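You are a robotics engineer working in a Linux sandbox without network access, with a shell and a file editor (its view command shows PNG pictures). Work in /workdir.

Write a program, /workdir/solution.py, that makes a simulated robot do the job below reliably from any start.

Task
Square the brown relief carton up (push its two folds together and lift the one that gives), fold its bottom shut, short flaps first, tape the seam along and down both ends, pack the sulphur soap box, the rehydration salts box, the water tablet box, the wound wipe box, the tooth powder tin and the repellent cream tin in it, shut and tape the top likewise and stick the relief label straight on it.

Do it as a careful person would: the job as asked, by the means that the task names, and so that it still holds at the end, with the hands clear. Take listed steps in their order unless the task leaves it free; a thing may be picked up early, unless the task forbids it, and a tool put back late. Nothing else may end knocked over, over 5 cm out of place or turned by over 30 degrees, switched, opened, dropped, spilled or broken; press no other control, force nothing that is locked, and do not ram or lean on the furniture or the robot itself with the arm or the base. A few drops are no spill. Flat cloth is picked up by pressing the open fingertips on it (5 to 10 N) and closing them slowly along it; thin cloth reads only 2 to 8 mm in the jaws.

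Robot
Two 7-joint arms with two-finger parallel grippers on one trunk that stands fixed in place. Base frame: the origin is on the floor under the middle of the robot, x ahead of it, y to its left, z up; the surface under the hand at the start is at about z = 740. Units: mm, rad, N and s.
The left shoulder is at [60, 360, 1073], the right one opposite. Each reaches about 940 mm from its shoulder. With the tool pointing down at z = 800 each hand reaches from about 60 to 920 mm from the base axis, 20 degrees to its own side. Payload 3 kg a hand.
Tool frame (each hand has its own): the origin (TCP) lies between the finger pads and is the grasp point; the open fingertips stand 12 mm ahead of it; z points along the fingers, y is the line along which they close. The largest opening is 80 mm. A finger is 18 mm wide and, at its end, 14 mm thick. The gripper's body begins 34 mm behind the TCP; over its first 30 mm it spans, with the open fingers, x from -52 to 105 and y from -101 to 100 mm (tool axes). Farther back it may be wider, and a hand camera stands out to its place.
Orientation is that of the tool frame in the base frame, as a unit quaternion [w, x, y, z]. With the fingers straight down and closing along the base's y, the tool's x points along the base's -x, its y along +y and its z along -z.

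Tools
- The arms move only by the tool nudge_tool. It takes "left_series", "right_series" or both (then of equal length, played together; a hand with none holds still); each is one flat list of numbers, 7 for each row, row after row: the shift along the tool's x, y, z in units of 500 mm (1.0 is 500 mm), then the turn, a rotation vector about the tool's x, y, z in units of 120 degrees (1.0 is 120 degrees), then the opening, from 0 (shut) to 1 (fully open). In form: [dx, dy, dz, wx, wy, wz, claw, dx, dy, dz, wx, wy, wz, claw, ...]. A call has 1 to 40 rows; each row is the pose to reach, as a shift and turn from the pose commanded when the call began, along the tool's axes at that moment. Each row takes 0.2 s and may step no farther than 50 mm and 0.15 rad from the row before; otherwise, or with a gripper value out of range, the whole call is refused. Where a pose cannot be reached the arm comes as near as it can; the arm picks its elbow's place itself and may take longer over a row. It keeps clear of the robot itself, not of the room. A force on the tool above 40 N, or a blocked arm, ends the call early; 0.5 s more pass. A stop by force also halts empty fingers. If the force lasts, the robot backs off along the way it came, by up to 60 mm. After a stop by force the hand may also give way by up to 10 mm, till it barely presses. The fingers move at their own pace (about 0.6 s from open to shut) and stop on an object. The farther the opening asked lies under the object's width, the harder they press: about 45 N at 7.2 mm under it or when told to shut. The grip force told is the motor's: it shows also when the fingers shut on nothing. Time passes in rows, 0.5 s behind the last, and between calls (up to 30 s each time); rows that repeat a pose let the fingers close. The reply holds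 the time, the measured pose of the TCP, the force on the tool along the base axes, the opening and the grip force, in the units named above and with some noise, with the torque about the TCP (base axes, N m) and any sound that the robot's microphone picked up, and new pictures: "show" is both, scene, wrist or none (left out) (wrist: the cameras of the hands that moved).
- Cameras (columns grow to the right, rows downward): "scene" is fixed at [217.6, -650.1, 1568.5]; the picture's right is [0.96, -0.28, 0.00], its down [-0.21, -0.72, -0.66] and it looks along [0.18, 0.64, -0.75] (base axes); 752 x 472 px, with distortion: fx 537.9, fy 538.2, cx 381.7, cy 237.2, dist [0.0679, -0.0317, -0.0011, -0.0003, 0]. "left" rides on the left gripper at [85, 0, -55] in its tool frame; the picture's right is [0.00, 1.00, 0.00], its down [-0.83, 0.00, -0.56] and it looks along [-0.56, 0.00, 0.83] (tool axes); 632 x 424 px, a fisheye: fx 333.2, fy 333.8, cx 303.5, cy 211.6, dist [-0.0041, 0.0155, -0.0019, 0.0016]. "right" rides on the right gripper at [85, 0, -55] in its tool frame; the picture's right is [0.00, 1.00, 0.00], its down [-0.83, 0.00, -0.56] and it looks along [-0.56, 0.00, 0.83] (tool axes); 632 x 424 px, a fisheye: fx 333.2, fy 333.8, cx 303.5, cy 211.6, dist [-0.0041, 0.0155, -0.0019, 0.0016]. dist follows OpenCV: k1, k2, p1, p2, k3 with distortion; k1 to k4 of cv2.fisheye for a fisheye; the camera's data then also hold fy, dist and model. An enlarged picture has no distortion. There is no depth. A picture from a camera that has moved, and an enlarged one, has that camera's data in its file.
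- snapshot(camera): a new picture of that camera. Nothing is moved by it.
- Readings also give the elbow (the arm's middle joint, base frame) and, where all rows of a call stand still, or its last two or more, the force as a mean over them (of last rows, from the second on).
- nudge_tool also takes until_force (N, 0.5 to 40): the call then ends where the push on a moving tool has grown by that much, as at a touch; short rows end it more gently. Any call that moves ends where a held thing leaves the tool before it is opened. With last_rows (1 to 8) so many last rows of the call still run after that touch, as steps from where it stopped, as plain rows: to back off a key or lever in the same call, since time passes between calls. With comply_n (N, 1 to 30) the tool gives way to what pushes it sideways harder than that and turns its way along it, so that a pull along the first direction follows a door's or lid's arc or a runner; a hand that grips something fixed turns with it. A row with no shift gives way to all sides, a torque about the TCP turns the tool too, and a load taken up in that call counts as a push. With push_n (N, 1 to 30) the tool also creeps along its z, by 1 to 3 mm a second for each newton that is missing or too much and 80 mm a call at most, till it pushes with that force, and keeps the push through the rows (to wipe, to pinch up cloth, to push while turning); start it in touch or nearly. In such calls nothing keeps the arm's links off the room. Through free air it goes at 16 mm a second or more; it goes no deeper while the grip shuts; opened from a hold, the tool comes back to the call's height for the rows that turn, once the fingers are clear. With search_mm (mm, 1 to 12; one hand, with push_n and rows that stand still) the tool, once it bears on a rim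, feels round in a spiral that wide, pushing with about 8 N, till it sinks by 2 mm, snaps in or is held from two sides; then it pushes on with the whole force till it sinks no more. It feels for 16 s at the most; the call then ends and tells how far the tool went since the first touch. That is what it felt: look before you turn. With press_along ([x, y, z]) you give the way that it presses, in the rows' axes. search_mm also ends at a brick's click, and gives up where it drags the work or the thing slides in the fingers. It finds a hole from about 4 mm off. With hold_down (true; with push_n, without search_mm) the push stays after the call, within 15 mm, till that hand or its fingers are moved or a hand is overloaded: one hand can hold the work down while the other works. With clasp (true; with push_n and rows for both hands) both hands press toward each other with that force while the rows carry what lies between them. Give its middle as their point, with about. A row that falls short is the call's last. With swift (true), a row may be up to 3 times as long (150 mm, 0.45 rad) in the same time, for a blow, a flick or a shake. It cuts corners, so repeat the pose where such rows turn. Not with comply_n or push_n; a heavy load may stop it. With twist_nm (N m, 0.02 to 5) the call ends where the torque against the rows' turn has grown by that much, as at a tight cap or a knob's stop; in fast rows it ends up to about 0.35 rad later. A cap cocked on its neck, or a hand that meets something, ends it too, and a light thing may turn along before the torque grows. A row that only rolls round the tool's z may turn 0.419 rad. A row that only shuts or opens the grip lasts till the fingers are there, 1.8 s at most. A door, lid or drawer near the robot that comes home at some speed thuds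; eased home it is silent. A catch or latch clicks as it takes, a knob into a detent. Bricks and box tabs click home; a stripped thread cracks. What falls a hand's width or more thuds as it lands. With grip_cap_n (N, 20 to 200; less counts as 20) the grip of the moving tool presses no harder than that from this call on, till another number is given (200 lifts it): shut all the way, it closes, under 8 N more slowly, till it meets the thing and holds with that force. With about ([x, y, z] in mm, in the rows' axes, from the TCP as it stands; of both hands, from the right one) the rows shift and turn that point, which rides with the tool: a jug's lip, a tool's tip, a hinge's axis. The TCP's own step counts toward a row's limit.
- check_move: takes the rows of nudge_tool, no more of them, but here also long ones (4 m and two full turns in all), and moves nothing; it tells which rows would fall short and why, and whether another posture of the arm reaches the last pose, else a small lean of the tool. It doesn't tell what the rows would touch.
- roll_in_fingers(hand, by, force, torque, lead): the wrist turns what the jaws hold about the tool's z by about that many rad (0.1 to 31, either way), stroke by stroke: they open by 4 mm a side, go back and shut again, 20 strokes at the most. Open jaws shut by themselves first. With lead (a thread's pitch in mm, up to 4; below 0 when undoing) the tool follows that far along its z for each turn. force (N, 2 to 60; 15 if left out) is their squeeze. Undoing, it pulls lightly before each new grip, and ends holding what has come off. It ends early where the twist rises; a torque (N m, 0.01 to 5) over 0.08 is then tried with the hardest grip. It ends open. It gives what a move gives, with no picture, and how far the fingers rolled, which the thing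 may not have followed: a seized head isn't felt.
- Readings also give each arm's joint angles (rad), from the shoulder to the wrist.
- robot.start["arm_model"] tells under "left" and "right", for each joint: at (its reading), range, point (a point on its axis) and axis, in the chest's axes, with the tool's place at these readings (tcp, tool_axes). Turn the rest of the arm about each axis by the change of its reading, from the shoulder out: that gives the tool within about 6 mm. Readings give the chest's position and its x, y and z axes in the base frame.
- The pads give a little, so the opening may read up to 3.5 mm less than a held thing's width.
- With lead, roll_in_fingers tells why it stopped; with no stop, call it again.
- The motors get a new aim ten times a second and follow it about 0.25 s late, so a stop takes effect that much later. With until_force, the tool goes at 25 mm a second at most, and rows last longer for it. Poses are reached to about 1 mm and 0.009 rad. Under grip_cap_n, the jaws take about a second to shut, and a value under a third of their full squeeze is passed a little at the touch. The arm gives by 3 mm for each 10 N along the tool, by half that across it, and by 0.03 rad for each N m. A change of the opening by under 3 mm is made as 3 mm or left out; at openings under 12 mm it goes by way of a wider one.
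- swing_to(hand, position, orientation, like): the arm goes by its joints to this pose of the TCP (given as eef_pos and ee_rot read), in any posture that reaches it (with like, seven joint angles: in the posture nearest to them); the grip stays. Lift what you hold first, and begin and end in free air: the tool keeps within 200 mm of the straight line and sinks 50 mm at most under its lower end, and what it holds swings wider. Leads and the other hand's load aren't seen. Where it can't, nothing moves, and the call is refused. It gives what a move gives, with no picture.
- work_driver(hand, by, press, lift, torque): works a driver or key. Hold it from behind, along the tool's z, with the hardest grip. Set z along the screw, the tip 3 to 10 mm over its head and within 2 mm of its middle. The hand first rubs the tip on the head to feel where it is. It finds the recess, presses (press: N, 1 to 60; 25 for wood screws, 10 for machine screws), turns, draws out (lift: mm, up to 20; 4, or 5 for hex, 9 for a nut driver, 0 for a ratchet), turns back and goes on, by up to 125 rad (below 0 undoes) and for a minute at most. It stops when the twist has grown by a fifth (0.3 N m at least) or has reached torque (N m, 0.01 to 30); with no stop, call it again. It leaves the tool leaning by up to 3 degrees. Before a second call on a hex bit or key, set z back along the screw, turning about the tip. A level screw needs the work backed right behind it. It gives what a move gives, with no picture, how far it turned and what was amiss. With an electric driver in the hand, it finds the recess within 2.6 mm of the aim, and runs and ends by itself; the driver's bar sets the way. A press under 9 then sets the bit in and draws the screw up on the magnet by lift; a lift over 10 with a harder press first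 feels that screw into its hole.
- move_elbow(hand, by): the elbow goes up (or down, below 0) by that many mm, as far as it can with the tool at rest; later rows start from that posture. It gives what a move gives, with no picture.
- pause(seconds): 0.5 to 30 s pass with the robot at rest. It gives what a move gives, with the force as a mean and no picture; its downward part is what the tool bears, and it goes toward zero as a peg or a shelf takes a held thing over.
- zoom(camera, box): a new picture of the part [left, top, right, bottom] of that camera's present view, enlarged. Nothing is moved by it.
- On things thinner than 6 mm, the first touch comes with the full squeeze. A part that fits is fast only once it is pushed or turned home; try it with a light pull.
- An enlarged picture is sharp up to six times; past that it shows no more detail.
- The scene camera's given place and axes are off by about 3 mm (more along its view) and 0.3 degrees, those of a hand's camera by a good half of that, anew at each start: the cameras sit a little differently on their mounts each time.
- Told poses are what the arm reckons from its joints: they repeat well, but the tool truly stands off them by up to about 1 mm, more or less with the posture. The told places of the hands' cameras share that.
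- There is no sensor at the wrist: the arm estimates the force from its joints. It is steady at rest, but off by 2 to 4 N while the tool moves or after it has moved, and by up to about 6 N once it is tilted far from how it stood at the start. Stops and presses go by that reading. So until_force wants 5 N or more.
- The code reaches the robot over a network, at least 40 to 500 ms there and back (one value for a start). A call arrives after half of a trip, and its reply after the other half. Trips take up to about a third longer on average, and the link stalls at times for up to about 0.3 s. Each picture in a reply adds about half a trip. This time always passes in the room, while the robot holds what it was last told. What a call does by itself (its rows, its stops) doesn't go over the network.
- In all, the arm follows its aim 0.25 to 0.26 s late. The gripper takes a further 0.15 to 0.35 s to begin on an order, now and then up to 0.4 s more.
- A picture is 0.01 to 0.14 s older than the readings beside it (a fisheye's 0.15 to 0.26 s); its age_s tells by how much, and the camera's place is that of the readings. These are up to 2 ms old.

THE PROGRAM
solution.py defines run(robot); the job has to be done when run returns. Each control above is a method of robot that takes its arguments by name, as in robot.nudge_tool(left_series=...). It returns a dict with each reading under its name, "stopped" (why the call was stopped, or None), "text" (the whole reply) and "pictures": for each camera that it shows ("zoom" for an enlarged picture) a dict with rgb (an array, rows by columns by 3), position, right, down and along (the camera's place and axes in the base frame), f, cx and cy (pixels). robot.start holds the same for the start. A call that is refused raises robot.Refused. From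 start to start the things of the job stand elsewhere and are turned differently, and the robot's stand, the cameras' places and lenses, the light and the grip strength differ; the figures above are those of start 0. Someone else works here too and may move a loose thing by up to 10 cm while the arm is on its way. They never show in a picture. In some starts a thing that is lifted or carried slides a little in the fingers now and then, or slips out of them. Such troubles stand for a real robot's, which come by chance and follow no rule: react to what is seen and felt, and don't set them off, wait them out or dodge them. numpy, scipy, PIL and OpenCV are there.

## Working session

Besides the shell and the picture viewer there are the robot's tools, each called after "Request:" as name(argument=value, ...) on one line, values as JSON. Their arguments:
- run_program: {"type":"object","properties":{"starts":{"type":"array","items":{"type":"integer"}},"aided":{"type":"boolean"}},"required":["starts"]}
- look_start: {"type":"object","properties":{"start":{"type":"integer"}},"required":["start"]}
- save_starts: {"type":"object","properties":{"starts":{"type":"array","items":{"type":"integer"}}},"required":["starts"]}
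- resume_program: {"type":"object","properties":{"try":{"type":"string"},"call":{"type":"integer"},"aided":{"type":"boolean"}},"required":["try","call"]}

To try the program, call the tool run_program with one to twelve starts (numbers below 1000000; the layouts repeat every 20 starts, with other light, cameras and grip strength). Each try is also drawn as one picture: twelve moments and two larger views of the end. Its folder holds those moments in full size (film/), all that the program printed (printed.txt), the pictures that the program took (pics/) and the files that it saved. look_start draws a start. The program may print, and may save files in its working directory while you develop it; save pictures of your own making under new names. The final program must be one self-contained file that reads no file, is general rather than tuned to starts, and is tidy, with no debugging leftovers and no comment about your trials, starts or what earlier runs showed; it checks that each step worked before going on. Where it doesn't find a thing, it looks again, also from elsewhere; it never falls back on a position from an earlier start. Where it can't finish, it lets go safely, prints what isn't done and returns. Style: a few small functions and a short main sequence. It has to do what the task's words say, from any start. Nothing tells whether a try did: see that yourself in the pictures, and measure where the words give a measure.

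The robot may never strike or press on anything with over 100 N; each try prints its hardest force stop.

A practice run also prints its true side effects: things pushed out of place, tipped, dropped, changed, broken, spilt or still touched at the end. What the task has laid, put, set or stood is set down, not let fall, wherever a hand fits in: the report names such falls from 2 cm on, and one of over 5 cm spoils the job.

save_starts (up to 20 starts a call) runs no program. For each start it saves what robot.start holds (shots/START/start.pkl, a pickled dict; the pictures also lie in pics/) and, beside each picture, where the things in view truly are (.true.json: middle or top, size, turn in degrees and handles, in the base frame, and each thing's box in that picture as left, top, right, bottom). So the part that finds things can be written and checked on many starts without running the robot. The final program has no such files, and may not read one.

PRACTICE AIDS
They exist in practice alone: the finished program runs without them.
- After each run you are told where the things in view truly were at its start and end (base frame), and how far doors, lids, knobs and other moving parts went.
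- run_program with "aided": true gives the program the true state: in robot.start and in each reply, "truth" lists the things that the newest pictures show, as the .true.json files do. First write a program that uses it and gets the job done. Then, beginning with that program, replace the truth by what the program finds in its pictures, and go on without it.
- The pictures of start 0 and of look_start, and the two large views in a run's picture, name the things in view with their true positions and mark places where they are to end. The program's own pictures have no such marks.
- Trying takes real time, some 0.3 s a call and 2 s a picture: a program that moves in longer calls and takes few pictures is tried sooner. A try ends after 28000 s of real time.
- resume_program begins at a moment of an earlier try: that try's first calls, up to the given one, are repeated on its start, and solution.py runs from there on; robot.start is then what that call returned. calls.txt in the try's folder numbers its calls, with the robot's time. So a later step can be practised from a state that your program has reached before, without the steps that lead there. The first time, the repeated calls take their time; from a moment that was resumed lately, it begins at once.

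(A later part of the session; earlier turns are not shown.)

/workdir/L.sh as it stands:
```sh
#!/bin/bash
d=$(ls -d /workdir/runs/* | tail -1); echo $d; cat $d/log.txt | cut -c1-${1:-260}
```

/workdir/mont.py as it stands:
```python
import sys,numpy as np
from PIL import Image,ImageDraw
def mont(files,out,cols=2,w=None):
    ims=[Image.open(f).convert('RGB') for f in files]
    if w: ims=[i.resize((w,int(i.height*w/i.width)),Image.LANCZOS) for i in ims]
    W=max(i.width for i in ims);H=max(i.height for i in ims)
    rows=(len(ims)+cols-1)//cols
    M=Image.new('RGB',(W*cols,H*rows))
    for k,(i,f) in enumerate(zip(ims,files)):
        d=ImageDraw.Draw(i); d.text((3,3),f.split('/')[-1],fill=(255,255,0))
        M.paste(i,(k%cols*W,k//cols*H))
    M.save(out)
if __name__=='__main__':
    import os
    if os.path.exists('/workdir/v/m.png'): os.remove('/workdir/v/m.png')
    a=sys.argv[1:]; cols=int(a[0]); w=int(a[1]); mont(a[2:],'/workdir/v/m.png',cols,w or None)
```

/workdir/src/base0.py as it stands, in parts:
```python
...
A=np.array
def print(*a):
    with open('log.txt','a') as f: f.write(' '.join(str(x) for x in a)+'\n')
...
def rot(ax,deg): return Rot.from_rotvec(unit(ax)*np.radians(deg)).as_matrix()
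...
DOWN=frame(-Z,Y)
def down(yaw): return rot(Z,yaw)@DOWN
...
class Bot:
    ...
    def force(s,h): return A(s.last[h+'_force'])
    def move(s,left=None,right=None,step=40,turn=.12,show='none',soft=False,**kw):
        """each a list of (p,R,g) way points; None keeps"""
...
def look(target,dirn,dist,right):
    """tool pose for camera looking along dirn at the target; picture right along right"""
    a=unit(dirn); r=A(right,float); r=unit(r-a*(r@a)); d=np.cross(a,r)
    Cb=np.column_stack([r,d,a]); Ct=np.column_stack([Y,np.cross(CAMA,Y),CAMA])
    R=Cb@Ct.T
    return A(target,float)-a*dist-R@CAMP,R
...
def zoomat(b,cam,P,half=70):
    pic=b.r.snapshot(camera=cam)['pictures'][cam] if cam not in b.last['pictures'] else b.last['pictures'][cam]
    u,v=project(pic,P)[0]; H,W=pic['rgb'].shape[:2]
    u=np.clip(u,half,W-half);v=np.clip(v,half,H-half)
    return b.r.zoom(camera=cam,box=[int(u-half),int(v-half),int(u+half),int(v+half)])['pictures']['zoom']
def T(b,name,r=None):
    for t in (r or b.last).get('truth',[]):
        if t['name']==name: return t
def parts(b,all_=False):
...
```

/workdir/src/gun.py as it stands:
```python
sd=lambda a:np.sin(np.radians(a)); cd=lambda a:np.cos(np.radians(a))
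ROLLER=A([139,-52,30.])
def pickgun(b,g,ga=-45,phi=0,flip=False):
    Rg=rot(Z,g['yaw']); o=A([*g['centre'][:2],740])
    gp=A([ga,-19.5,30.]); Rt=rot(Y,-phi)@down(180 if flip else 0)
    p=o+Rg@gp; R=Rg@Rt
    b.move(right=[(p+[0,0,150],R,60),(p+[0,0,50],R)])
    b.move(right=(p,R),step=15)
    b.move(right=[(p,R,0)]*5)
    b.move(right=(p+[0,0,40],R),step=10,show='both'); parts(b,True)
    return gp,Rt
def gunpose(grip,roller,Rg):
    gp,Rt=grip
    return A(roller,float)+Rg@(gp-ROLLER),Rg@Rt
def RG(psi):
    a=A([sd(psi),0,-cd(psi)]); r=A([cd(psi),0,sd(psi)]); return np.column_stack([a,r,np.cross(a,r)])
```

View /workdir/v/m.png

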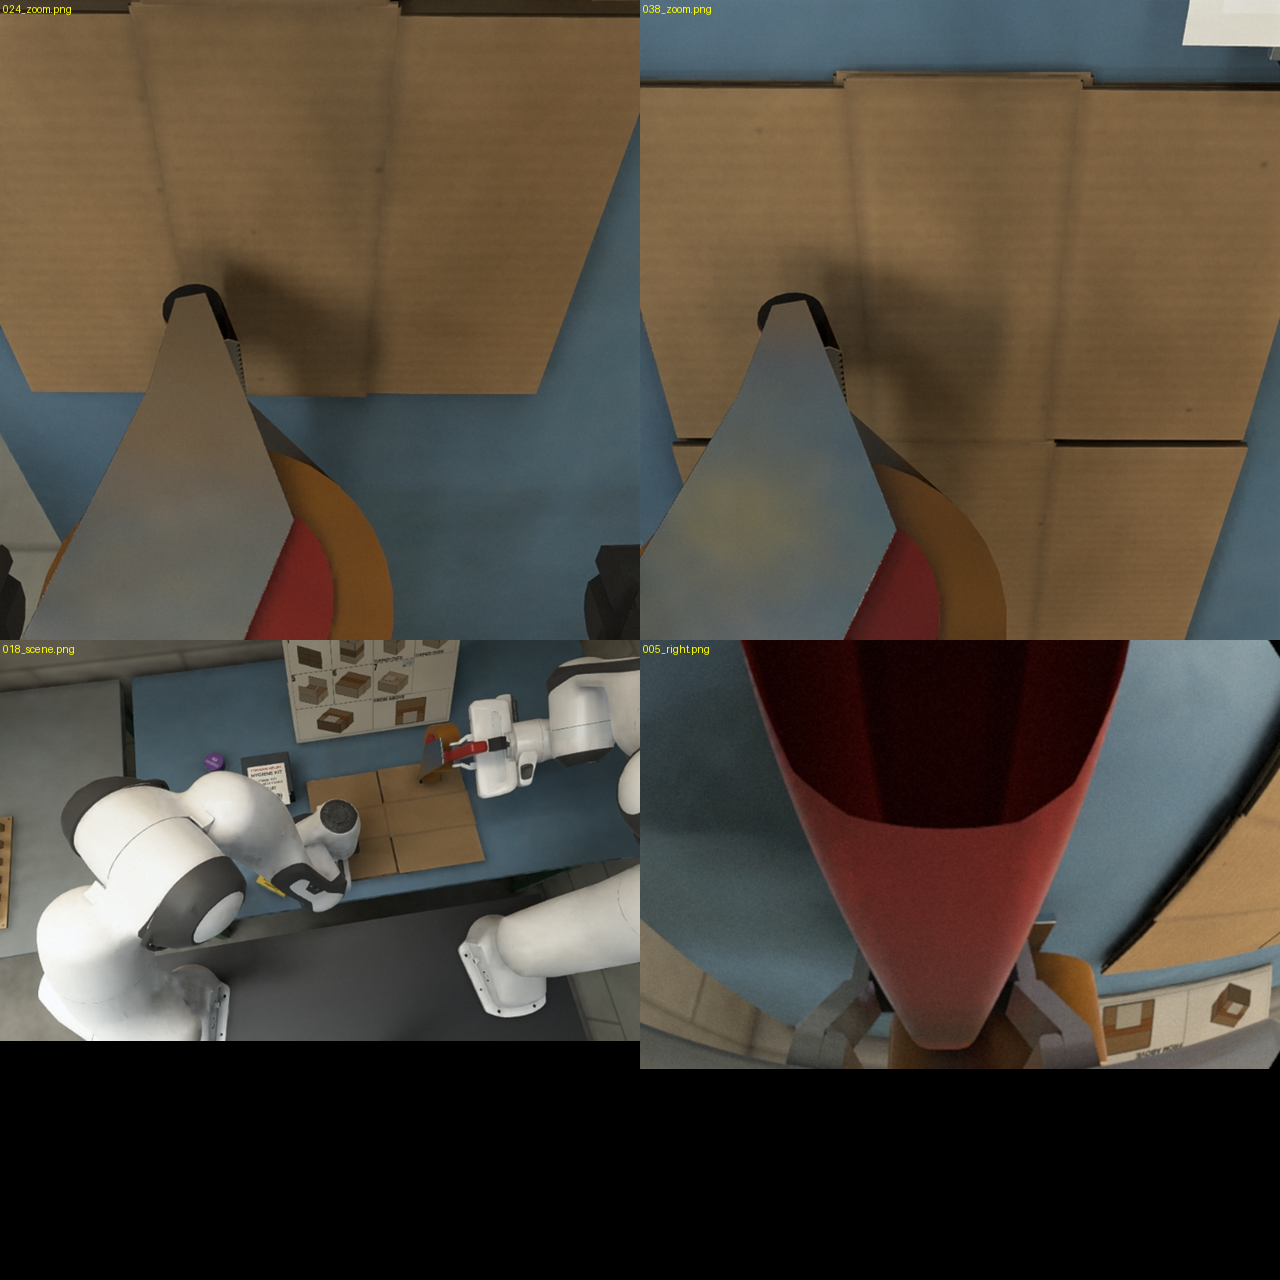

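```bash
cd /workdir; cat > src/e1.py <<'EOF'
sd=lambda a:np.sin(np.radians(a)); cd=lambda a:np.cos(np.radians(a))
def J(b): print('   q',b.last['left_joint angles'],b.last['right_joint angles'])
def main(b):
    o=A([451,-290,926.5]); 
    def pin(o,yaw,dz=0,g=0): return (o+rot(Z,yaw)@A([-97,0,75+dz]),down(90+yaw),g)
    b.move(left=(A([478,-130,1060]),None),right=(A([475,-450,1060]),None))
    b.move(left=([420,50,1150],DOWN,60),right=pin(o,-.7,120,60)); J(b)
    b.move(right=pin(o,-.7,0,60)); b.move(right=[pin(o,-.7)]*5,show='scene'); parts(b)
    o2=A([450,-270,926.5]); y2=-80
    b.move(right=[pin(o+(o2-o)*t,-.7+(y2+.7)*t,1) for t in np.linspace(0,1,12)],show='scene'); parts(b); J(b)
    b.move(right=[pin(o2,y2,0,60)]*4+[pin(o2,y2,80,60)],show='scene'); parts(b)
    o=o2; Rc=rot(Z,90+y2)
    def push(f,al,rho=58,out=0):
        W={}
        for h,s in(('left',1),('right',-1)):
            R=Rc@rot(X,-s*al)@down(-s*90)
            W[h]=(o+Rc@A([0,s*(97+out-rho*sd(f)+3*cd(f)),rho*cd(f)+5*sd(f)])+np.clip((90-f-al),-9,9)*R[:,0]-12*R[:,2],R,50)
        return W
    def go(K,**kw):
        W=[push(*k) for k in K]
        b.move(left=[w['left'] for w in W],right=[w['right'] for w in W],show='scene',**kw); parts(b)
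    go([(0,10,170,40),(0,25,62,30)]); J(b)
    go([(f,25) for f in range(0,31,10)])
    go([(f,25) for f in range(40,61,10)])
    go([(f,25) for f in (70,80)])
    go([(f,25) for f in (85,90)])
    go([(f,25) for f in (93,)])
    b.r.pause(seconds=30)
    go([(70,25),(45,25),(30,25,80),(0,10,170,40)])
EOF
cat src/base0.py src/e1.py > solution.py
```

```text
(no output)
```

Request:
resume_program(try="026_start8", call=57, aided=true)

```text
start 8: the program ran to its end; ended at 443 s after 14 calls; force stops 0; side effects: none; picture: runs/027_start8/film.png
truly, at the start (base frame, mm): brown relief carton middle [403.0, -235.0, 742.0], turned -90.0 degrees; sulphur soap box middle [279.0, -74.0, 754.0], turned 87.0 degrees; brown relief carton inside top [363.0, -235.0, 838.0], turned -90.0 degrees; rehydration salts box middle [400.0, 62.0, 756.0], turned -102.0 degrees; water tablet box middle [271.0, 114.0, 752.0], turned 140.0 degrees; wound wipe box middle [604.0, 161.0, 755.0], turned -171.0 degrees; tooth powder tin middle [418.0, 173.0, 757.0], turned -168.0 degrees; repellent cream tin middle [504.0, 170.0, 754.0], turned 111.0 degrees; relief label middle [516.0, -34.0, 815.0], turned -90.0 degrees; carton leaflet middle [757.0, -330.0, 873.0], turned -90.0 degrees; label feeder middle [544.0, -34.0, 777.0], turned -90.0 degrees; brown relief carton back top flap middle [497.0, -425.0, 752.0], turned to 0.0 degrees (shut 90.0, open 0.0); brown relief carton left top flap middle [493.0, -220.0, 749.0], turned to 0.0 degrees (shut 90.0, open 0.0); brown relief carton right top flap middle [493.0, -440.0, 745.0], turned to -0.0 degrees (shut 90.0, open 0.0); brown relief carton front top flap middle [497.0, -235.0, 742.0], turned to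 0.0 degrees (shut 90.0, open 0.0); brown relief carton back wall middle [403.0, -425.0, 752.0], turned to 178.0 degrees (shut 90.0, open 0.0)
truly, at the end (base frame, mm): brown relief carton middle [434.0, -173.0, 881.0], turned -170.0 degrees; sulphur soap box middle [279.0, -74.0, 754.0], turned 87.0 degrees; brown relief carton inside top [450.0, -269.0, 921.0], turned -170.0 degrees; rehydration salts box middle [400.0, 62.0, 756.0], turned -102.0 degrees; water tablet box middle [271.0, 114.0, 752.0], turned 140.0 degrees; wound wipe box middle [604.0, 161.0, 755.0], turned -171.0 degrees; tooth powder tin middle [418.0, 173.0, 757.0], turned -168.0 degrees; repellent cream tin middle [504.0, 170.0, 754.0], turned 111.0 degrees; relief label middle [516.0, -34.0, 815.0], turned -90.0 degrees; brown relief carton front bottom flap middle [440.0, -211.0, 956.0], turned to 53.0 degrees (shut 90.0, open 0.0); brown relief carton back bottom flap middle [462.0, -326.0, 957.0], turned to 52.2 degrees (shut 90.0, open 0.0); brown relief carton back wall middle [468.0, -364.0, 881.0], turned to 89.3 degrees (shut 90.0, open 0.0); brown relief carton right bottom flap middle [388.0, -279.0, 924.0], turned to 89.1 degrees (shut 90.0, open 0.0); brown relief carton left bottom flap middle [514.0, -259.0, 923.0], turned to 89.8 degrees (shut 90.0, open 0.0); brown relief carton right wall middle [341.0, -287.0, 881.0], turned to 90.7 degrees (shut 90.0, open 0.0); brown relief carton left wall middle [561.0, -250.0, 881.0], turned to 90.7 degrees (shut 90.0, open 0.0)
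truly, parts that move: brown relief carton back top flap turns from 90 (shut) to 0 (open) degrees: 0 at the start, 0 to 0.8 on the way, 0.4 at the end; brown relief carton left top flap turns from 90 (shut) to 0 (open) degrees: 0 at the start, 0 to 0 on the way, -0 at the end; brown relief carton right top flap turns from 90 (shut) to 0 (open) degrees: -0 at the start, -0 to -0 on the way, -0 at the end; brown relief carton front top flap turns from 90 (shut) to 0 (open) degrees: 0 at the start, 0 to 1.3 on the way, 1.3 at the end; brown relief carton back wall turns from 90 (shut) to 0 (open) degrees: 178 at the start, 89.2 to 178 on the way, 89.3 at the end; brown relief carton left bottom flap turns from 90 (shut) to 0 (open) degrees: 71.8 at the start, 71.8 to 146.9 on the way, 89.8 at the end; brown relief carton right bottom flap turns from 90 (shut) to 0 (open) degrees: 73.3 at the start, 73.3 to 145.6 on the way, 89.1 at the end; brown relief carton left wall turns from 90 (shut) to 0 (open) degrees: 90 at the start, 88.5 to 90.8 on the way, 90.7 at the end
```

```bash
cd /workdir; ./L.sh 170
```

```text
/workdir/runs/027_start8
[383] l [478, -130, 1060] e[0, 0, 0] 0.01 F[-1, 0, -1] w0.0 g22.7 
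[383] r [474, -450, 1060] e[-1, 0, 0] 0.00 F[1, 1, 2] w0.0 g21.2 
[386] l [422, 50, 1151] e[2, 0, 1] 0.01 F[2, -1, -2] 
[386] r [354, -288, 1122] e[0, 1, 0] 0.01 F[2, 0, -2] 
   q [0.284, -0.283, 0.38, 2.149, 0.112, 1.262, 0.609] [0.827, -0.939, -0.457, 2.644, -0.368, 1.393, -0.939]
[388] r [353, -289, 1002] e[-1, 0, 1] 0.00 F[1, -1, -1] 
[391] r [353, -289, 1002] e[-1, 0, 1] 0.01 F[2, 0, -1] w3.1 g30.3 
   T C [354.0, -287.0, 881.0] yaw -90.0 tilt 90 | fbf -0 | ftf 1 | kbf 0 | kw 92 | lbf 90 | ltf -0 | lw 88 | rbf 89 | rw 88
[397] r [433, -175, 1003] e[0, 0, 0] 0.00 F[2, 0, -2] w3.1 g29.8 
   T C [434.0, -174.0, 882.0] yaw -170.0 tilt 90 | fbf -0 | ftf 0 | kbf 0 | kw 89 | lbf 90 | lw 91 | rbf 89 | rtf -0 | rw 91
   q [0.284, -0.281, 0.38, 2.147, 0.112, 1.262, 0.609] [0.737, -0.318, -0.276, 2.59, -0.113, 0.859, 0.374]
[399] r [432, -175, 1083] e[-1, 0, 1] 0.00 F[2, 0, -1] 
   T C [434.0, -174.0, 881.0] yaw -170.0 tilt 90 | fbf 0 | ftf 0 | kbf 0 | kw 90 | lbf 90 | lw 90 | rbf 89 | rtf -0 | rw 90
[403] l [426, -129, 996] e[1, 0, 0] 0.01 F[1, 1, 1] 
[403] r [474, -411, 997] e[-1, 0, 1] 0.01 F[1, 0, 1] 
   T C [434.0, -174.0, 881.0] yaw -170.0 tilt 90 | fbf 0 | ftf 0 | kbf 0 | ktf 1 | kw 90 | lbf 90 | lw 90 | rbf 89 | rw 90
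   q [0.422, 0.164, 0.503, 2.222, 0.326, 0.41, -0.778] [1.086, -0.742, -1.312, 2.478, -0.33, 1.058, -1.651]
[405] l [437, -185, 987] e[1, 2, 1] 0.01 F[0, 6, 2] 
[405] r [464, -355, 988] e[0, -2, 2] 0.01 F[2, -7, 4] 
   T C [434.0, -175.0, 881.0] yaw -170.0 tilt 90 | fbf 26 | ftf 0 | kbf 26 | kw 89 | lbf 90 | lw 91 | rbf 89 | rw 91
[406] l [441, -212, 969] e[1, 2, 1] 0.01 F[-1, 6, 3] 
[406] r [460, -329, 970] e[0, -2, 1] 0.01 F[0, -5, 4] 
   T C [434.0, -174.0, 881.0] yaw -170.0 tilt 90 | fbf 58 | ftf 1 | kbf 56 | kw 89 | lbf 90 | lw 91 | rbf 89 | rw 91
[407] l [444, -232, 958] e[1, 1, 1] 0.01 F[2, 5, 4] 
[407] r [456, -308, 959] e[0, -1, 2] 0.01 F[2, -6, 5] 
   T C [434.0, -173.0, 881.0] yaw -170.0 tilt 90 | fbf 76 | ftf 1 | kbf 75 | kw 89 | lbf 90 | lw 91 | rbf 89 | rw 91
[409] l [445, -234, 948] e[1, 1, 2] 0.01 F[2, 2, 4] 
[409] r [456, -306, 949] e[0, -1, 3] 0.01 F[2, -2, 6] 
   T C [434.0, -173.0, 881.0] yaw -170.0 tilt 90 | fbf 85 | ftf 1 | kbf 85 | ktf 0 | kw 89 | lbf 90 | lw 91 | rbf 90 | rw 91
[410] l [445, -234, 945] e[1, 0, 2] 0.01 F[3, 3, 4] 
[410] r [456, -306, 946] e[0, 0, 3] 0.01 F[3, -2, 5] 
   T C [434.0, -173.0, 881.0] yaw -170.0 tilt 90 | fbf 89 | ftf 1 | kbf 88 | ktf 0 | kw 89 | lbf 90 | lw 91 | rbf 90 | rtf -0 | rw 91
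[443] l [425, -121, 1107] e[1, 1, 0] 0.00 F[1, -1, -1] 
[443] r [475, -418, 1107] e[-1, 0, 0] 0.01 F[1, 0, -1] 
   T C [434.0, -173.0, 881.0] yaw -170.0 tilt 90 | fbf 53 | ftf 1 | kbf 52 | kw 89 | lbf 90 | lw 91 | rbf 89 | rw 91
```

```bash
cd /workdir; cat > src/e1.py <<'EOF'
def J(b): print('   q',b.last['left_joint angles'],b.last['right_joint angles'])
def main(b):
    b.move(left=([400,0,1120],down(-40),80),right=look([520,-680,770],[0,0,-1],260,-Y),show='both'); parts(b,True); J(b)
    g=T(b,'tape gun') or [t for t in b.last['truth'] if 'gun' in t['name']][0]; print(g)
    Rg=rot(Z,g['yaw']); o=A([*g['centre'][:2],740]); P=o+Rg@A([125,-40,55])
    b.move(right=look(P,[0,0,-1],170,-Y),show='wrist'); zoomat(b,'right',P,80)
    b.move(right=look(P-[0,0,25],[0,-1,-.9],210,-X),show='wrist'); zoomat(b,'right',P-[0,0,25],80)
    b.move(right=look(P,[0,0,-1],260,-Y))
    b.move(right=look(P-[0,0,25],[0,1,-.9],210,X),show='wrist'); zoomat(b,'right',P-[0,0,25],80)
EOF
cat src/base0.py src/gun.py src/e1.py > solution.py; ls runs/00[2-6]*/pics | grep zoom | head -40; grep -h zoom runs/00[2-6]*/solution.py | head -20
```

```text
002_zoom.json
002_zoom.png
003_zoom.json
003_zoom.png
004_zoom.json
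004_zoom.png
005_zoom.json
005_zoom.png
003_zoom.json
003_zoom.png
006_zoom.json
006_zoom.png
009_zoom.json
009_zoom.png
015_zoom.json
015_zoom.png
017_zoom.json
017_zoom.png
021_zoom.json
021_zoom.png
024_zoom.json
024_zoom.png
        r=robot.zoom(camera='right',box=box)
def zoomat(b,cam,P,half=70):
    return b.r.zoom(camera=cam,box=[int(u-half),int(v-half),int(u+half),int(v+half)])['pictures']['zoom']
    zoomat(b,'right',nose,90)
    zoomat(b,'right',[440,-505,769],200)
    zoomat(b,'right',nose,90)
    zoomat(b,'right',nose,90)
    zoomat(b,'left',[480,116,815],120)
    zoomat(b,'left',[450,-150,1040],140)
    zoomat(b,'left',[450,-150,1040],140)
def zoomat(b,cam,P,half=70):
    return b.r.zoom(camera=cam,box=[int(u-half),int(v-half),int(u+half),int(v+half)])['pictures']['zoom']
def zoomat(b,cam,P,half=70):
    return b.r.zoom(camera=cam,box=[int(u-half),int(v-half),int(u+half),int(v+half)])['pictures']['zoom']
def zoomat(b,cam,P,half=70):
    return b.r.zoom(camera=cam,box=[int(u-half),int(v-half),int(u+half),int(v+half)])['pictures']['zoom']
```

```bash
cd /workdir; ls runs/00[2-6]*/pics/*zoom.png; d=$(dirname $(ls runs/00[2-6]*/pics/009_zoom.png)); python3 mont.py 2 600 $d/003_zoom.png $d/006_zoom.png $d/009_zoom.png $d/015_zoom.png
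```

```text
runs/002_start3/pics/002_zoom.png
runs/002_start3/pics/003_zoom.png
runs/002_start3/pics/004_zoom.png
runs/002_start3/pics/005_zoom.png
runs/003_start3/pics/003_zoom.png
runs/003_start3/pics/006_zoom.png
runs/003_start3/pics/009_zoom.png
runs/003_start3/pics/015_zoom.png
runs/003_start3/pics/017_zoom.png
runs/003_start3/pics/021_zoom.png
runs/003_start3/pics/024_zoom.png
```

View /workdir/v/m.png

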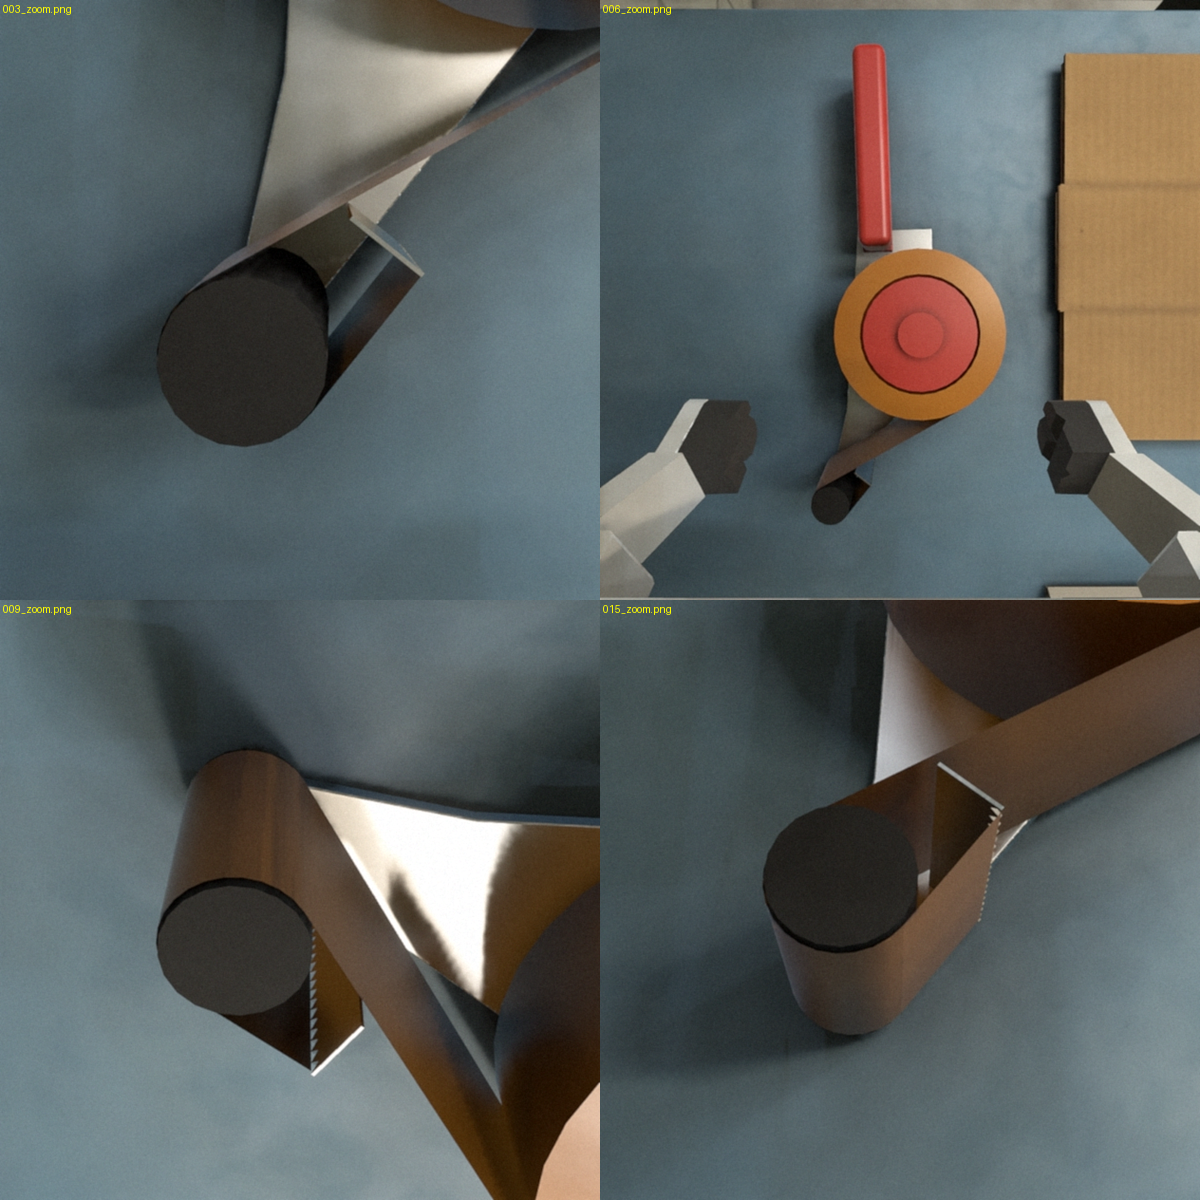

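```bash
cd /workdir; cat > src/e1.py <<'EOF'
def J(b): print('   q',b.last['left_joint angles'],b.last['right_joint angles'])
def main(b):
    o=A([450.5,-268.5,930]); Rc=rot(Z,10); C=lambda *v:o+Rc@A(v,float)
    b.move(left=(C(-85,0,170),Rc@down(0),80),right=look([480,-680,770],[0,0,-1],280,Y),show='both'); parts(b,True); J(b)
    g=[t for t in b.last['truth'] if 'gun' in t['name']][0]; print(g)
    grip=pickgun(b,g,ga=-45,phi=18); J(b)
    b.move(left=(C(-85,0,20),None))
    b.move(left=(C(-85,0,0),None),step=3,until_force=10)
    print('top',b.cmd['left'][0][2]-12)
    b.move(left=(b.cmd['left'][0]-[0,0,4],None),show='both'); parts(b,True)
    G=lambda x,z,psi,y=0:gunpose(grip,C(x,y,z),Rc@RG(psi))
    b.move(right=(b.cmd['right'][0]+[0,0,200],None))
    b.move(right=G(150,20,-15,-230),show='scene'); J(b); parts(b,True)
    b.move(right=[G(150,-50,-15,-130),G(140,-50,-15)],show='scene'); J(b)
    b.move(right=G(112,-50,-15),step=3,until_force=6,show='scene')
    print('x',Rc.T@(b.cmd['right'][0]-G(0,-50,-15)[0])); parts(b,True)
EOF
cat src/base0.py src/gun.py src/e1.py > solution.py
```

```text
(no output)
```

Request:
resume_program(try="027_start8", call=71, aided=true)

```text
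start 8: the program ran to its end; ended at 479 s after 13 calls; force stops 0; side effects: relief carton back bottom is still touched; relief carton front bottom is still touched; relief gun is still touched; picture: runs/028_start8/film.png
truly, at the start (base frame, mm): brown relief carton middle [403.0, -235.0, 742.0], turned -90.0 degrees; sulphur soap box middle [279.0, -74.0, 754.0], turned 87.0 degrees; brown relief carton inside top [363.0, -235.0, 838.0], turned -90.0 degrees; rehydration salts box middle [400.0, 62.0, 756.0], turned -102.0 degrees; water tablet box middle [271.0, 114.0, 752.0], turned 140.0 degrees; wound wipe box middle [604.0, 161.0, 755.0], turned -171.0 degrees; tooth powder tin middle [418.0, 173.0, 757.0], turned -168.0 degrees; repellent cream tin middle [504.0, 170.0, 754.0], turned 111.0 degrees; relief label middle [516.0, -34.0, 815.0], turned -90.0 degrees; carton leaflet middle [757.0, -330.0, 873.0], turned -90.0 degrees; label feeder middle [544.0, -34.0, 777.0], turned -90.0 degrees; brown relief carton back top flap middle [497.0, -425.0, 752.0], turned to 0.0 degrees (shut 90.0, open 0.0); brown relief carton left top flap middle [493.0, -220.0, 749.0], turned to 0.0 degrees (shut 90.0, open 0.0); brown relief carton right top flap middle [493.0, -440.0, 745.0], turned to -0.0 degrees (shut 90.0, open 0.0); brown relief carton front top flap middle [497.0, -235.0, 742.0], turned to 0.0 degrees (shut 90.0, open 0.0); brown relief carton back wall middle [403.0, -425.0, 752.0], turned to 178.0 degrees (shut 90.0, open 0.0)
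truly, at the end (base frame, mm): brown relief carton middle [434.0, -174.0, 881.0], turned -170.0 degrees; sulphur soap box middle [279.0, -74.0, 754.0], turned 87.0 degrees; brown relief carton inside top [450.0, -269.0, 921.0], turned -170.0 degrees; rehydration salts box middle [400.0, 62.0, 756.0], turned -102.0 degrees; water tablet box middle [271.0, 114.0, 752.0], turned 140.0 degrees; wound wipe box middle [604.0, 161.0, 755.0], turned -171.0 degrees; tooth powder tin middle [418.0, 173.0, 757.0], turned -168.0 degrees; repellent cream tin middle [504.0, 170.0, 754.0], turned 111.0 degrees; relief label middle [516.0, -34.0, 815.0], turned -90.0 degrees; brown relief carton right bottom flap middle [388.0, -279.0, 923.0], turned to 89.7 degrees (shut 90.0, open 0.0); brown relief carton right wall middle [341.0, -288.0, 881.0], turned to 90.5 degrees (shut 90.0, open 0.0); red tape gun middle [655.0, -229.0, 1000.0], turned -171.0 degrees; brown relief carton front bottom flap middle [442.0, -221.0, 929.0], turned to 88.0 degrees (shut 90.0, open 0.0); brown relief carton back bottom flap middle [460.0, -317.0, 929.0], turned to 88.1 degrees (shut 90.0, open 0.0); brown relief carton back wall middle [468.0, -364.0, 881.0], turned to 89.5 degrees (shut 90.0, open 0.0); brown relief carton left bottom flap middle [514.0, -259.0, 923.0], turned to 90.0 degrees (shut 90.0, open 0.0)
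truly, parts that move: brown relief carton back top flap turns from 90 (shut) to 0 (open) degrees: 0 at the start, 0 to 0.8 on the way, 0.5 at the end; brown relief carton left top flap turns from 90 (shut) to 0 (open) degrees: 0 at the start, 0 to 0 on the way, 0 at the end; brown relief carton right top flap turns from 90 (shut) to 0 (open) degrees: -0 at the start, -0 to -0 on the way, -0 at the end; brown relief carton front top flap turns from 90 (shut) to 0 (open) degrees: 0 at the start, 0 to 1.3 on the way, 1.3 at the end; brown relief carton back wall turns from 90 (shut) to 0 (open) degrees: 178 at the start, 89.2 to 178 on the way, 89.5 at the end; brown relief carton right bottom flap turns from 90 (shut) to 0 (open) degrees: 89.1 at the start, 89 to 90 on the way, 89.7 at the end; brown relief carton left bottom flap turns from 90 (shut) to 0 (open) degrees: 90 at the start, 89.8 to 90 on the way, 90 at the end; brown relief carton back bottom flap turns from 90 (shut) to 0 (open) degrees: 0.3 at the start, 0.3 to 90.2 on the way, 88.1 at the end
```

```bash
cd /workdir; ./L.sh 220; python3 mont.py 2 0 $(ls runs/028*/pics/*scene.png | tail -4)
```

```text
/workdir/runs/028_start8
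[451] l [366, -284, 1100] e[0, 0, 0] 0.00 F[1, 0, -3] 
[451] r [521, -681, 958] e[1, -1, 1] 0.01 F[1, 0, 0] 
   T C [434.0, -173.0, 881.0] yaw -170.0 tilt 90 | fbf 53 | kbf 52 | kw 89 | lbf 90 | rbf 89 | red tape gun [427.0, -651.0, 769.0] 2.0 0 [307.0, 125.0, 58.0] | relief label [516.0, -34.0, 815.0] -90.0 0 [91.0, 110.0, 0.0
   q [0.482, 0.782, 1.052, 1.203, -0.66, 1.503, 1.602] [-0.141, 0.506, -0.435, 1.691, -0.11, 1.485, -0.545]
{'name': 'red tape gun', 'centre': [427.0, -651.0, 769.0], 'size': [307.0, 125.0, 58.0], 'yaw': 2.0, 'tilt': 0, 'foot_top_z': [740.0, 798.0], 'handles': [[334.0, -671.0, 769.0]]}
[454] r [384, -674, 821] e[1, -2, 1] 0.01 F[2, 1, 0] 
[456] r [384, -675, 770] e[1, -3, 0] 0.01 F[2, 0, 0] 
[459] r [384, -675, 771] e[1, -3, 1] 0.00 F[0, 0, 0] w22.0 g30.3 
[460] r [384, -674, 810] e[2, -2, 0] 0.01 F[2, -1, -6] w22.0 g30.3 
   T C [434.0, -173.0, 881.0] yaw -170.0 tilt 90 | fbf 53 | kbf 52 | kw 89 | lbf 90 | rbf 89 | red tape gun [427.0, -654.0, 808.0] 2.0 0 [307.0, 125.0, 58.0] | relief label [516.0, -34.0, 815.0] -90.0 0 [91.0, 110.0, 0.0
   q [0.48, 0.78, 1.052, 1.206, -0.658, 1.501, 1.602] [-0.258, 0.311, -0.415, 2.524, 1.34, 0.321, -1.967]
[462] l [366, -283, 952] e[0, 0, 2] 0.00 F[0, 0, 6] 
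[464] l [366, -284, 943] e[0, 0, 13] 0.00 F[1, 0, 4] in row 7 (left hand): the force on the tool changed by as much as was as
top 931.4
[465] l [366, -283, 941] e[0, 1, 2] 0.00 F[0, 0, 8] 
   T C [434.0, -173.0, 881.0] yaw -170.0 tilt 90 | fbf 90 | kbf 90 | kw 90 | lbf 90 | rbf 90 | red tape gun [427.0, -654.0, 808.0] 2.0 0 [307.0, 125.0, 58.0] | relief label [516.0, -34.0, 815.0] -90.0 0 [91.0, 110.0, 0.0
[468] r [386, -672, 1009] e[3, 0, -1] 0.01 F[2, 0, -4] w22.0 g29.6 
[473] r [682, -476, 1107] e[1, 2, -1] 0.01 F[1, 1, -2] w22.0 g29.6 
[474] r [717, -454, 1118] e[1, 1, -2] 0.01 F[0, 0, -3] w22.0 g30.0 
   q [0.435, 0.913, 0.983, 1.443, -0.782, 1.206, 1.689] [-0.415, 0.923, -0.052, 0.813, 1.105, 2.173, 1.403]
   T C [434.0, -174.0, 881.0] yaw -170.0 tilt 90 | fbf 90 | kbf 90 | kw 90 | lbf 90 | rbf 90 | red tape gun [722.0, -451.0, 1071.0] -171.0 90 [307.0, 125.0, 58.0] | relief label [516.0, -34.0, 815.0] -90.0 0 [91.0, 110.0
[476] r [667, -230, 1046] e[1, 1, -3] 0.01 F[0, -1, -1] w22.0 g30.0 
   q [0.435, 0.911, 0.983, 1.443, -0.782, 1.204, 1.689] [-0.106, 0.51, 0.003, 1.656, 1.108, 1.681, 1.171]
[479] r [649, -233, 1046] e[10, 3, -3] 0.02 F[3, 0, -1] w22.0 g29.9 in row 9 (right hand): the force on the tool changed by as much as was a
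x [122.27436216   0.75793279  -2.81873307]
   T C [434.0, -174.0, 881.0] yaw -170.0 tilt 90 | fbf 88 | kbf 88 | kw 90 | lbf 90 | rbf 90 | red tape gun [655.0, -229.0, 1000.0] -171.0 90 [307.0, 125.0, 58.0] | relief label [516.0, -34.0, 815.0] -90.0 0 [91.0, 110.0
```

View /workdir/v/m.png

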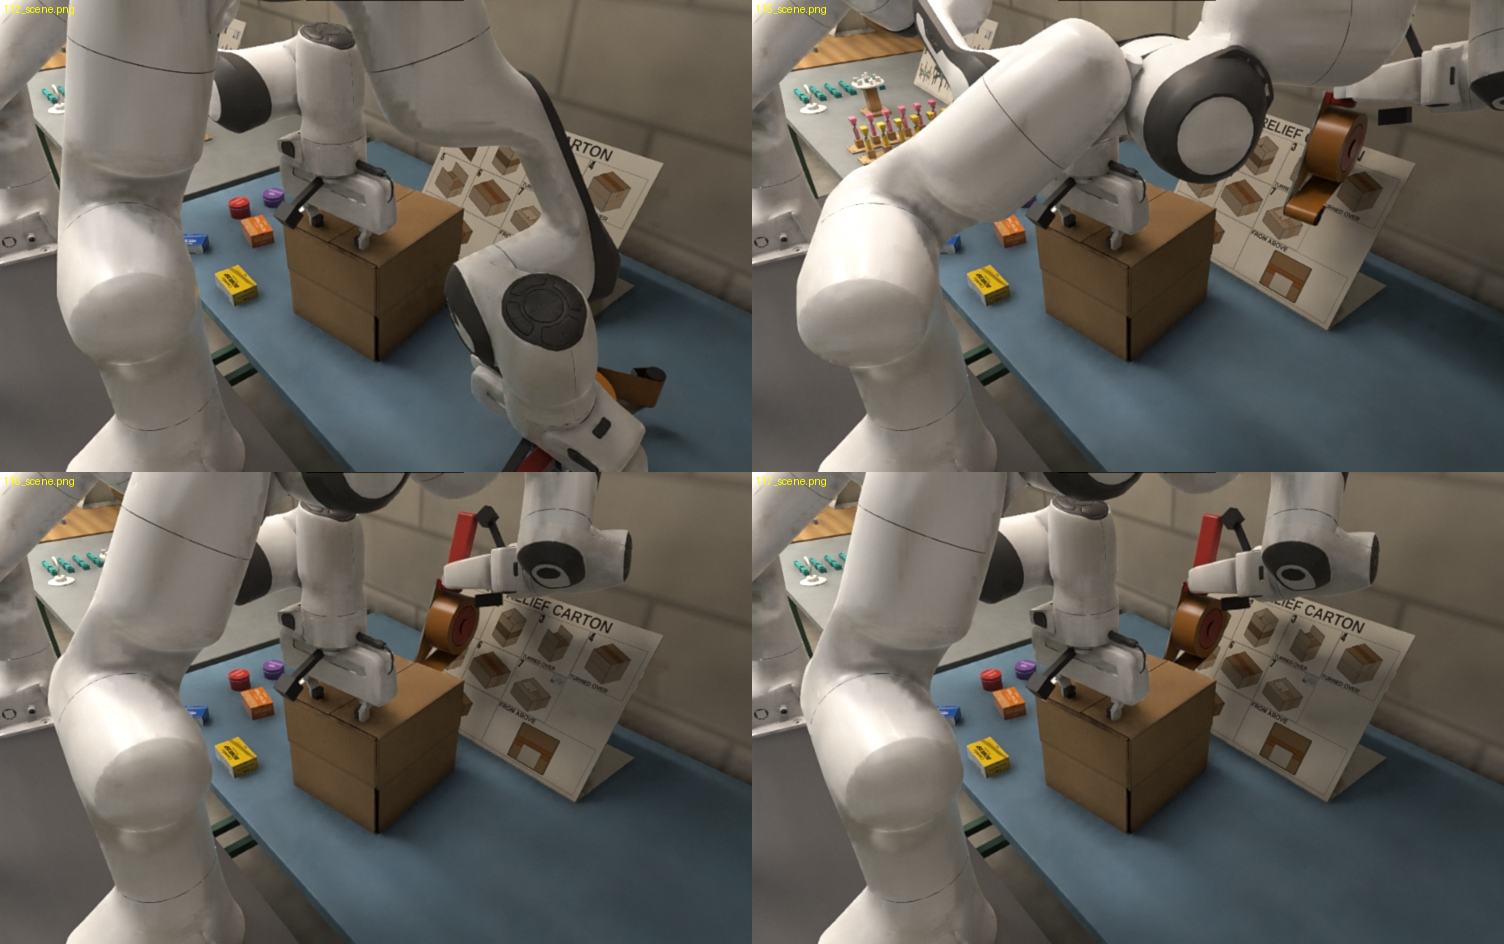

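```bash
cd /workdir; cat > src/e1.py <<'EOF'
def J(b): print('   q',b.last['left_joint angles'],b.last['right_joint angles'])
def main(b):
    o=A([450,-269,929.5]); Rc=rot(Z,10); C=lambda *v:o+Rc@A(v,float)
    grip=(A([-45,-19.5,30.]),rot(Y,-18)@DOWN)
    G=lambda x,z,psi,y=0:gunpose(grip,C(x,y,z),Rc@RG(psi))
    b.move(left=(C(-85,0,5),Rc@down(0),80))
    b.move(right=[G(117,-50,-15)]*5,show='both'); parts(b,True)
    b.move(right=G(117,0,-15),step=5,show='both'); parts(b,True)
    b.move(right=[G(110+8*cd(a),8*sd(a),-15) for a in(30,60,90)]+[G(90,8,-15)],step=5,show='both'); parts(b,True)
    b.move(right=G(30,8,-15),step=5,show='both'); parts(b,True)
    print([t['name'] for t in b.last['truth']])
    b.last['pictures']={}; zoomat(b,'scene',C(70,0,0),70)
EOF
cat src/base0.py src/gun.py src/e1.py > solution.py
```

```text
(no output)
```

Request:
resume_program(try="028_start8", call=84, aided=true)

```text
start 8: the program ran to its end; ended at 491 s after 7 calls; force stops 0; side effects: relief carton back bottom is still touched; relief carton front bottom is still touched; relief gun is still touched; picture: runs/029_start8/film.png
truly, at the start (base frame, mm): brown relief carton middle [403.0, -235.0, 742.0], turned -90.0 degrees; sulphur soap box middle [279.0, -74.0, 754.0], turned 87.0 degrees; brown relief carton inside top [363.0, -235.0, 838.0], turned -90.0 degrees; rehydration salts box middle [400.0, 62.0, 756.0], turned -102.0 degrees; water tablet box middle [271.0, 114.0, 752.0], turned 140.0 degrees; wound wipe box middle [604.0, 161.0, 755.0], turned -171.0 degrees; tooth powder tin middle [418.0, 173.0, 757.0], turned -168.0 degrees; repellent cream tin middle [504.0, 170.0, 754.0], turned 111.0 degrees; relief label middle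 [516.0, -34.0, 815.0], turned -90.0 degrees; carton leaflet middle [757.0, -330.0, 873.0], turned -90.0 degrees; label feeder middle [544.0, -34.0, 777.0], turned -90.0 degrees; brown relief carton back top flap middle [497.0, -425.0, 752.0], turned to 0.0 degrees (shut 90.0, open 0.0); brown relief carton left top flap middle [493.0, -220.0, 749.0], turned to 0.0 degrees (shut 90.0, open 0.0); brown relief carton right top flap middle [493.0, -440.0, 745.0], turned to -0.0 degrees (shut 90.0, open 0.0); brown relief carton front top flap middle [497.0, -235.0, 742.0], turned to 0.0 degrees (shut 90.0, open 0.0); brown relief carton back wall middle [403.0, -425.0, 752.0], turned to 178.0 degrees (shut 90.0, open 0.0)
truly, at the end (base frame, mm): brown relief carton middle [434.0, -175.0, 881.0], turned -171.0 degrees; sulphur soap box middle [279.0, -74.0, 754.0], turned 87.0 degrees; brown relief carton inside top [450.0, -271.0, 921.0], turned -171.0 degrees; rehydration salts box middle [400.0, 62.0, 756.0], turned -102.0 degrees; water tablet box middle [271.0, 114.0, 752.0], turned 140.0 degrees; wound wipe box middle [604.0, 161.0, 755.0], turned -171.0 degrees; tooth powder tin middle [418.0, 173.0, 757.0], turned -168.0 degrees; repellent cream tin middle [504.0, 170.0, 754.0], turned 111.0 degrees; relief label middle [516.0, -34.0, 815.0], turned -90.0 degrees; brown relief carton right bottom flap middle [388.0, -280.0, 923.0], turned to 90.1 degrees (shut 90.0, open 0.0); brown relief carton right wall middle [340.0, -289.0, 881.0], turned to 90.5 degrees (shut 90.0, open 0.0); red tape gun middle [586.0, -241.0, 1084.0], turned 14.0 degrees; brown relief carton front bottom flap middle [442.0, -223.0, 927.0], turned to 90.3 degrees (shut 90.0, open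 0.0); brown relief carton back bottom flap middle [459.0, -318.0, 927.0], turned to 90.2 degrees (shut 90.0, open 0.0); brown relief carton back wall middle [467.0, -366.0, 881.0], turned to 89.5 degrees (shut 90.0, open 0.0); brown relief carton left bottom flap middle [513.0, -261.0, 922.0], turned to 91.9 degrees (shut 90.0, open 0.0)
truly, parts that move: brown relief carton back top flap turns from 90 (shut) to 0 (open) degrees: 0 at the start, 0 to 1.3 on the way, 0.9 at the end; brown relief carton left top flap turns from 90 (shut) to 0 (open) degrees: 0 at the start, 0 to 0 on the way, 0 at the end; brown relief carton right top flap turns from 90 (shut) to 0 (open) degrees: -0 at the start, -0 to -0 on the way, -0 at the end; brown relief carton front top flap turns from 90 (shut) to 0 (open) degrees: 0 at the start, 0 to 1.6 on the way, 0.6 at the end; brown relief carton back wall turns from 90 (shut) to 0 (open) degrees: 178 at the start, 89.3 to 178 on the way, 89.5 at the end; brown relief carton front bottom flap turns from 90 (shut) to 0 (open) degrees: 53 at the start, 53 to 90.3 on the way, 90.3 at the end; brown relief carton back bottom flap turns from 90 (shut) to 0 (open) degrees: 52.2 at the start, 52.2 to 90.3 on the way, 90.2 at the end; brown relief carton right bottom flap turns from 90 (shut) to 0 (open) degrees: 89.1 at the start, 89.1 to 90.1 on the way, 90.1 at the end
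```

```bash
cd /workdir; ./L.sh 200; python3 mont.py 2 700 $(ls runs/029*/pics/*{scene,zoom}.png | tail -2)
```

```text
/workdir/runs/029_start8
[480] l [366, -285, 941] e[0, -1, 6] 0.00 F[2, 0, 16] 
[482] r [644, -235, 1049] e[1, 0, 0] 0.01 F[7, 2, -1] w22.6 g29.8 
   T C [433.0, -175.0, 882.0] yaw -170.0 tilt 90 | fbf 90 | kbf 90 | kw 90 | lbf 90 | lw 90 | rbf 90 | red tape gun [651.0, -231.0, 1003.0] -172.0 90 [307.0, 125.0, 58.0] | rtf -0 | rw 90
[485] r [645, -234, 1099] e[2, 1, 0] 0.01 F[4, 1, -2] w22.6 g30.2 
   TEXT ['heard: rip']
   T C [433.0, -175.0, 882.0] yaw -170.0 tilt 90 | fbf 90 | kbf 90 | kw 90 | lbf 90 | rbf 90 | red tape gun [651.0, -231.0, 1052.0] -171.0 90 [307.0, 125.0, 58.0] | relief label [516.0, -34.0, 815.0] 
[487] r [620, -239, 1114] e[4, 1, 7] 0.02 F[11, 3, 12] w24.2 g30.4 
   TEXT ['heard: rip']
   T C [434.0, -175.0, 881.0] yaw -171.0 tilt 90 | fbf 90 | kbf 90 | kw 90 | lbf 90 | rbf 90 | red tape gun [631.0, -234.0, 1069.0] -172.0 90 [307.0, 125.0, 58.0] | relief label [516.0, -34.0, 815.0] 
[490] r [563, -249, 1119] e[5, 1, 13] 0.06 F[14, 4, 22] w31.3 g30.2 
   T C [434.0, -175.0, 881.0] yaw -171.0 tilt 90 | fbf 90 | kbf 90 | kw 90 | lbf 92 | rbf 90 | red tape gun [586.0, -241.0, 1084.0] 14.0 90 [307.0, 125.0, 58.0] | relief label [516.0, -34.0, 815.0] -9
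['brown relief carton', 'sulphur soap box', 'brown relief carton inside', 'rehydration salts box', 'water tablet box', 'wound wipe box', 'tooth powder tin', 'repellent cream tin', 'relief label', 'bro
```

View /workdir/v/m.png

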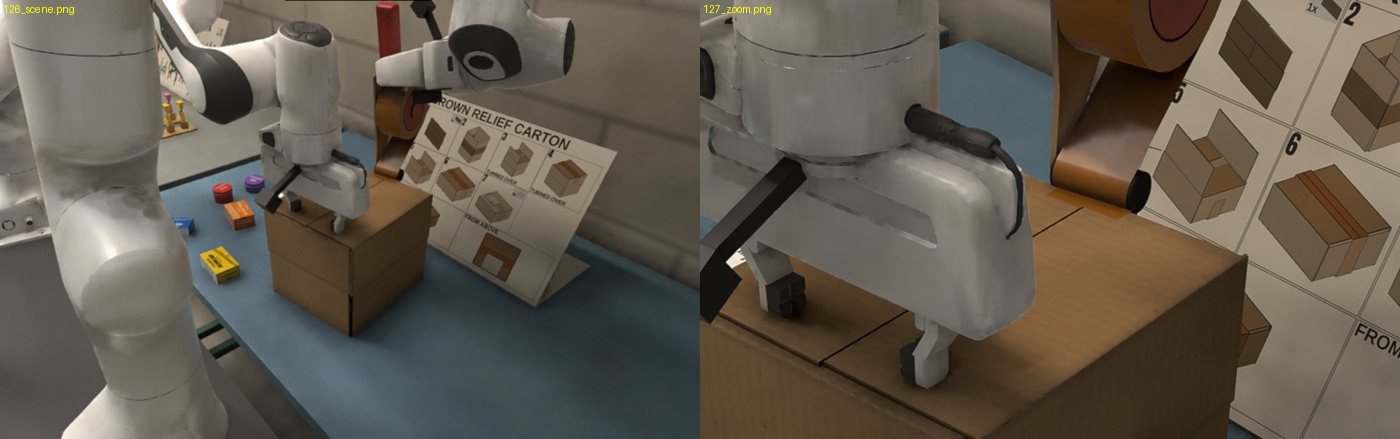

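```bash
cd /workdir; cat > src/e1.py <<'EOF'
def J(b): print('   q',b.last['left_joint angles'],b.last['right_joint angles'])
def main(b):
    o=A([450,-270,929.5]); Rc=rot(Z,10); C=lambda *v:o+Rc@A(v,float)
    grip=(A([-45,-19.5,30.]),rot(Y,-18)@DOWN)
    G=lambda x,z,psi,y=0:gunpose(grip,C(x,y,z),Rc@RG(psi))
    def st(x,z,psi=-15,**kw):
        b.move(right=G(x,z,psi),step=4,**kw); print('     ',x,z,psi,'F',(Rc.T@b.force('right')).round(1),'M',(Rc.T@A(b.last['right_torque'])).round(2))
    for x,z in((117,6),(116,12),(112,16),(106,17),(100,17),(100,15),(90,15),(80,15),(60,15)): st(x,z)
    st(30,15,show='scene'); parts(b,True)
    b.last['pictures']={}; zoomat(b,'scene',C(70,0,0),70)
EOF
cat src/base0.py src/gun.py src/e1.py > solution.py
```

```text
(no output)
```

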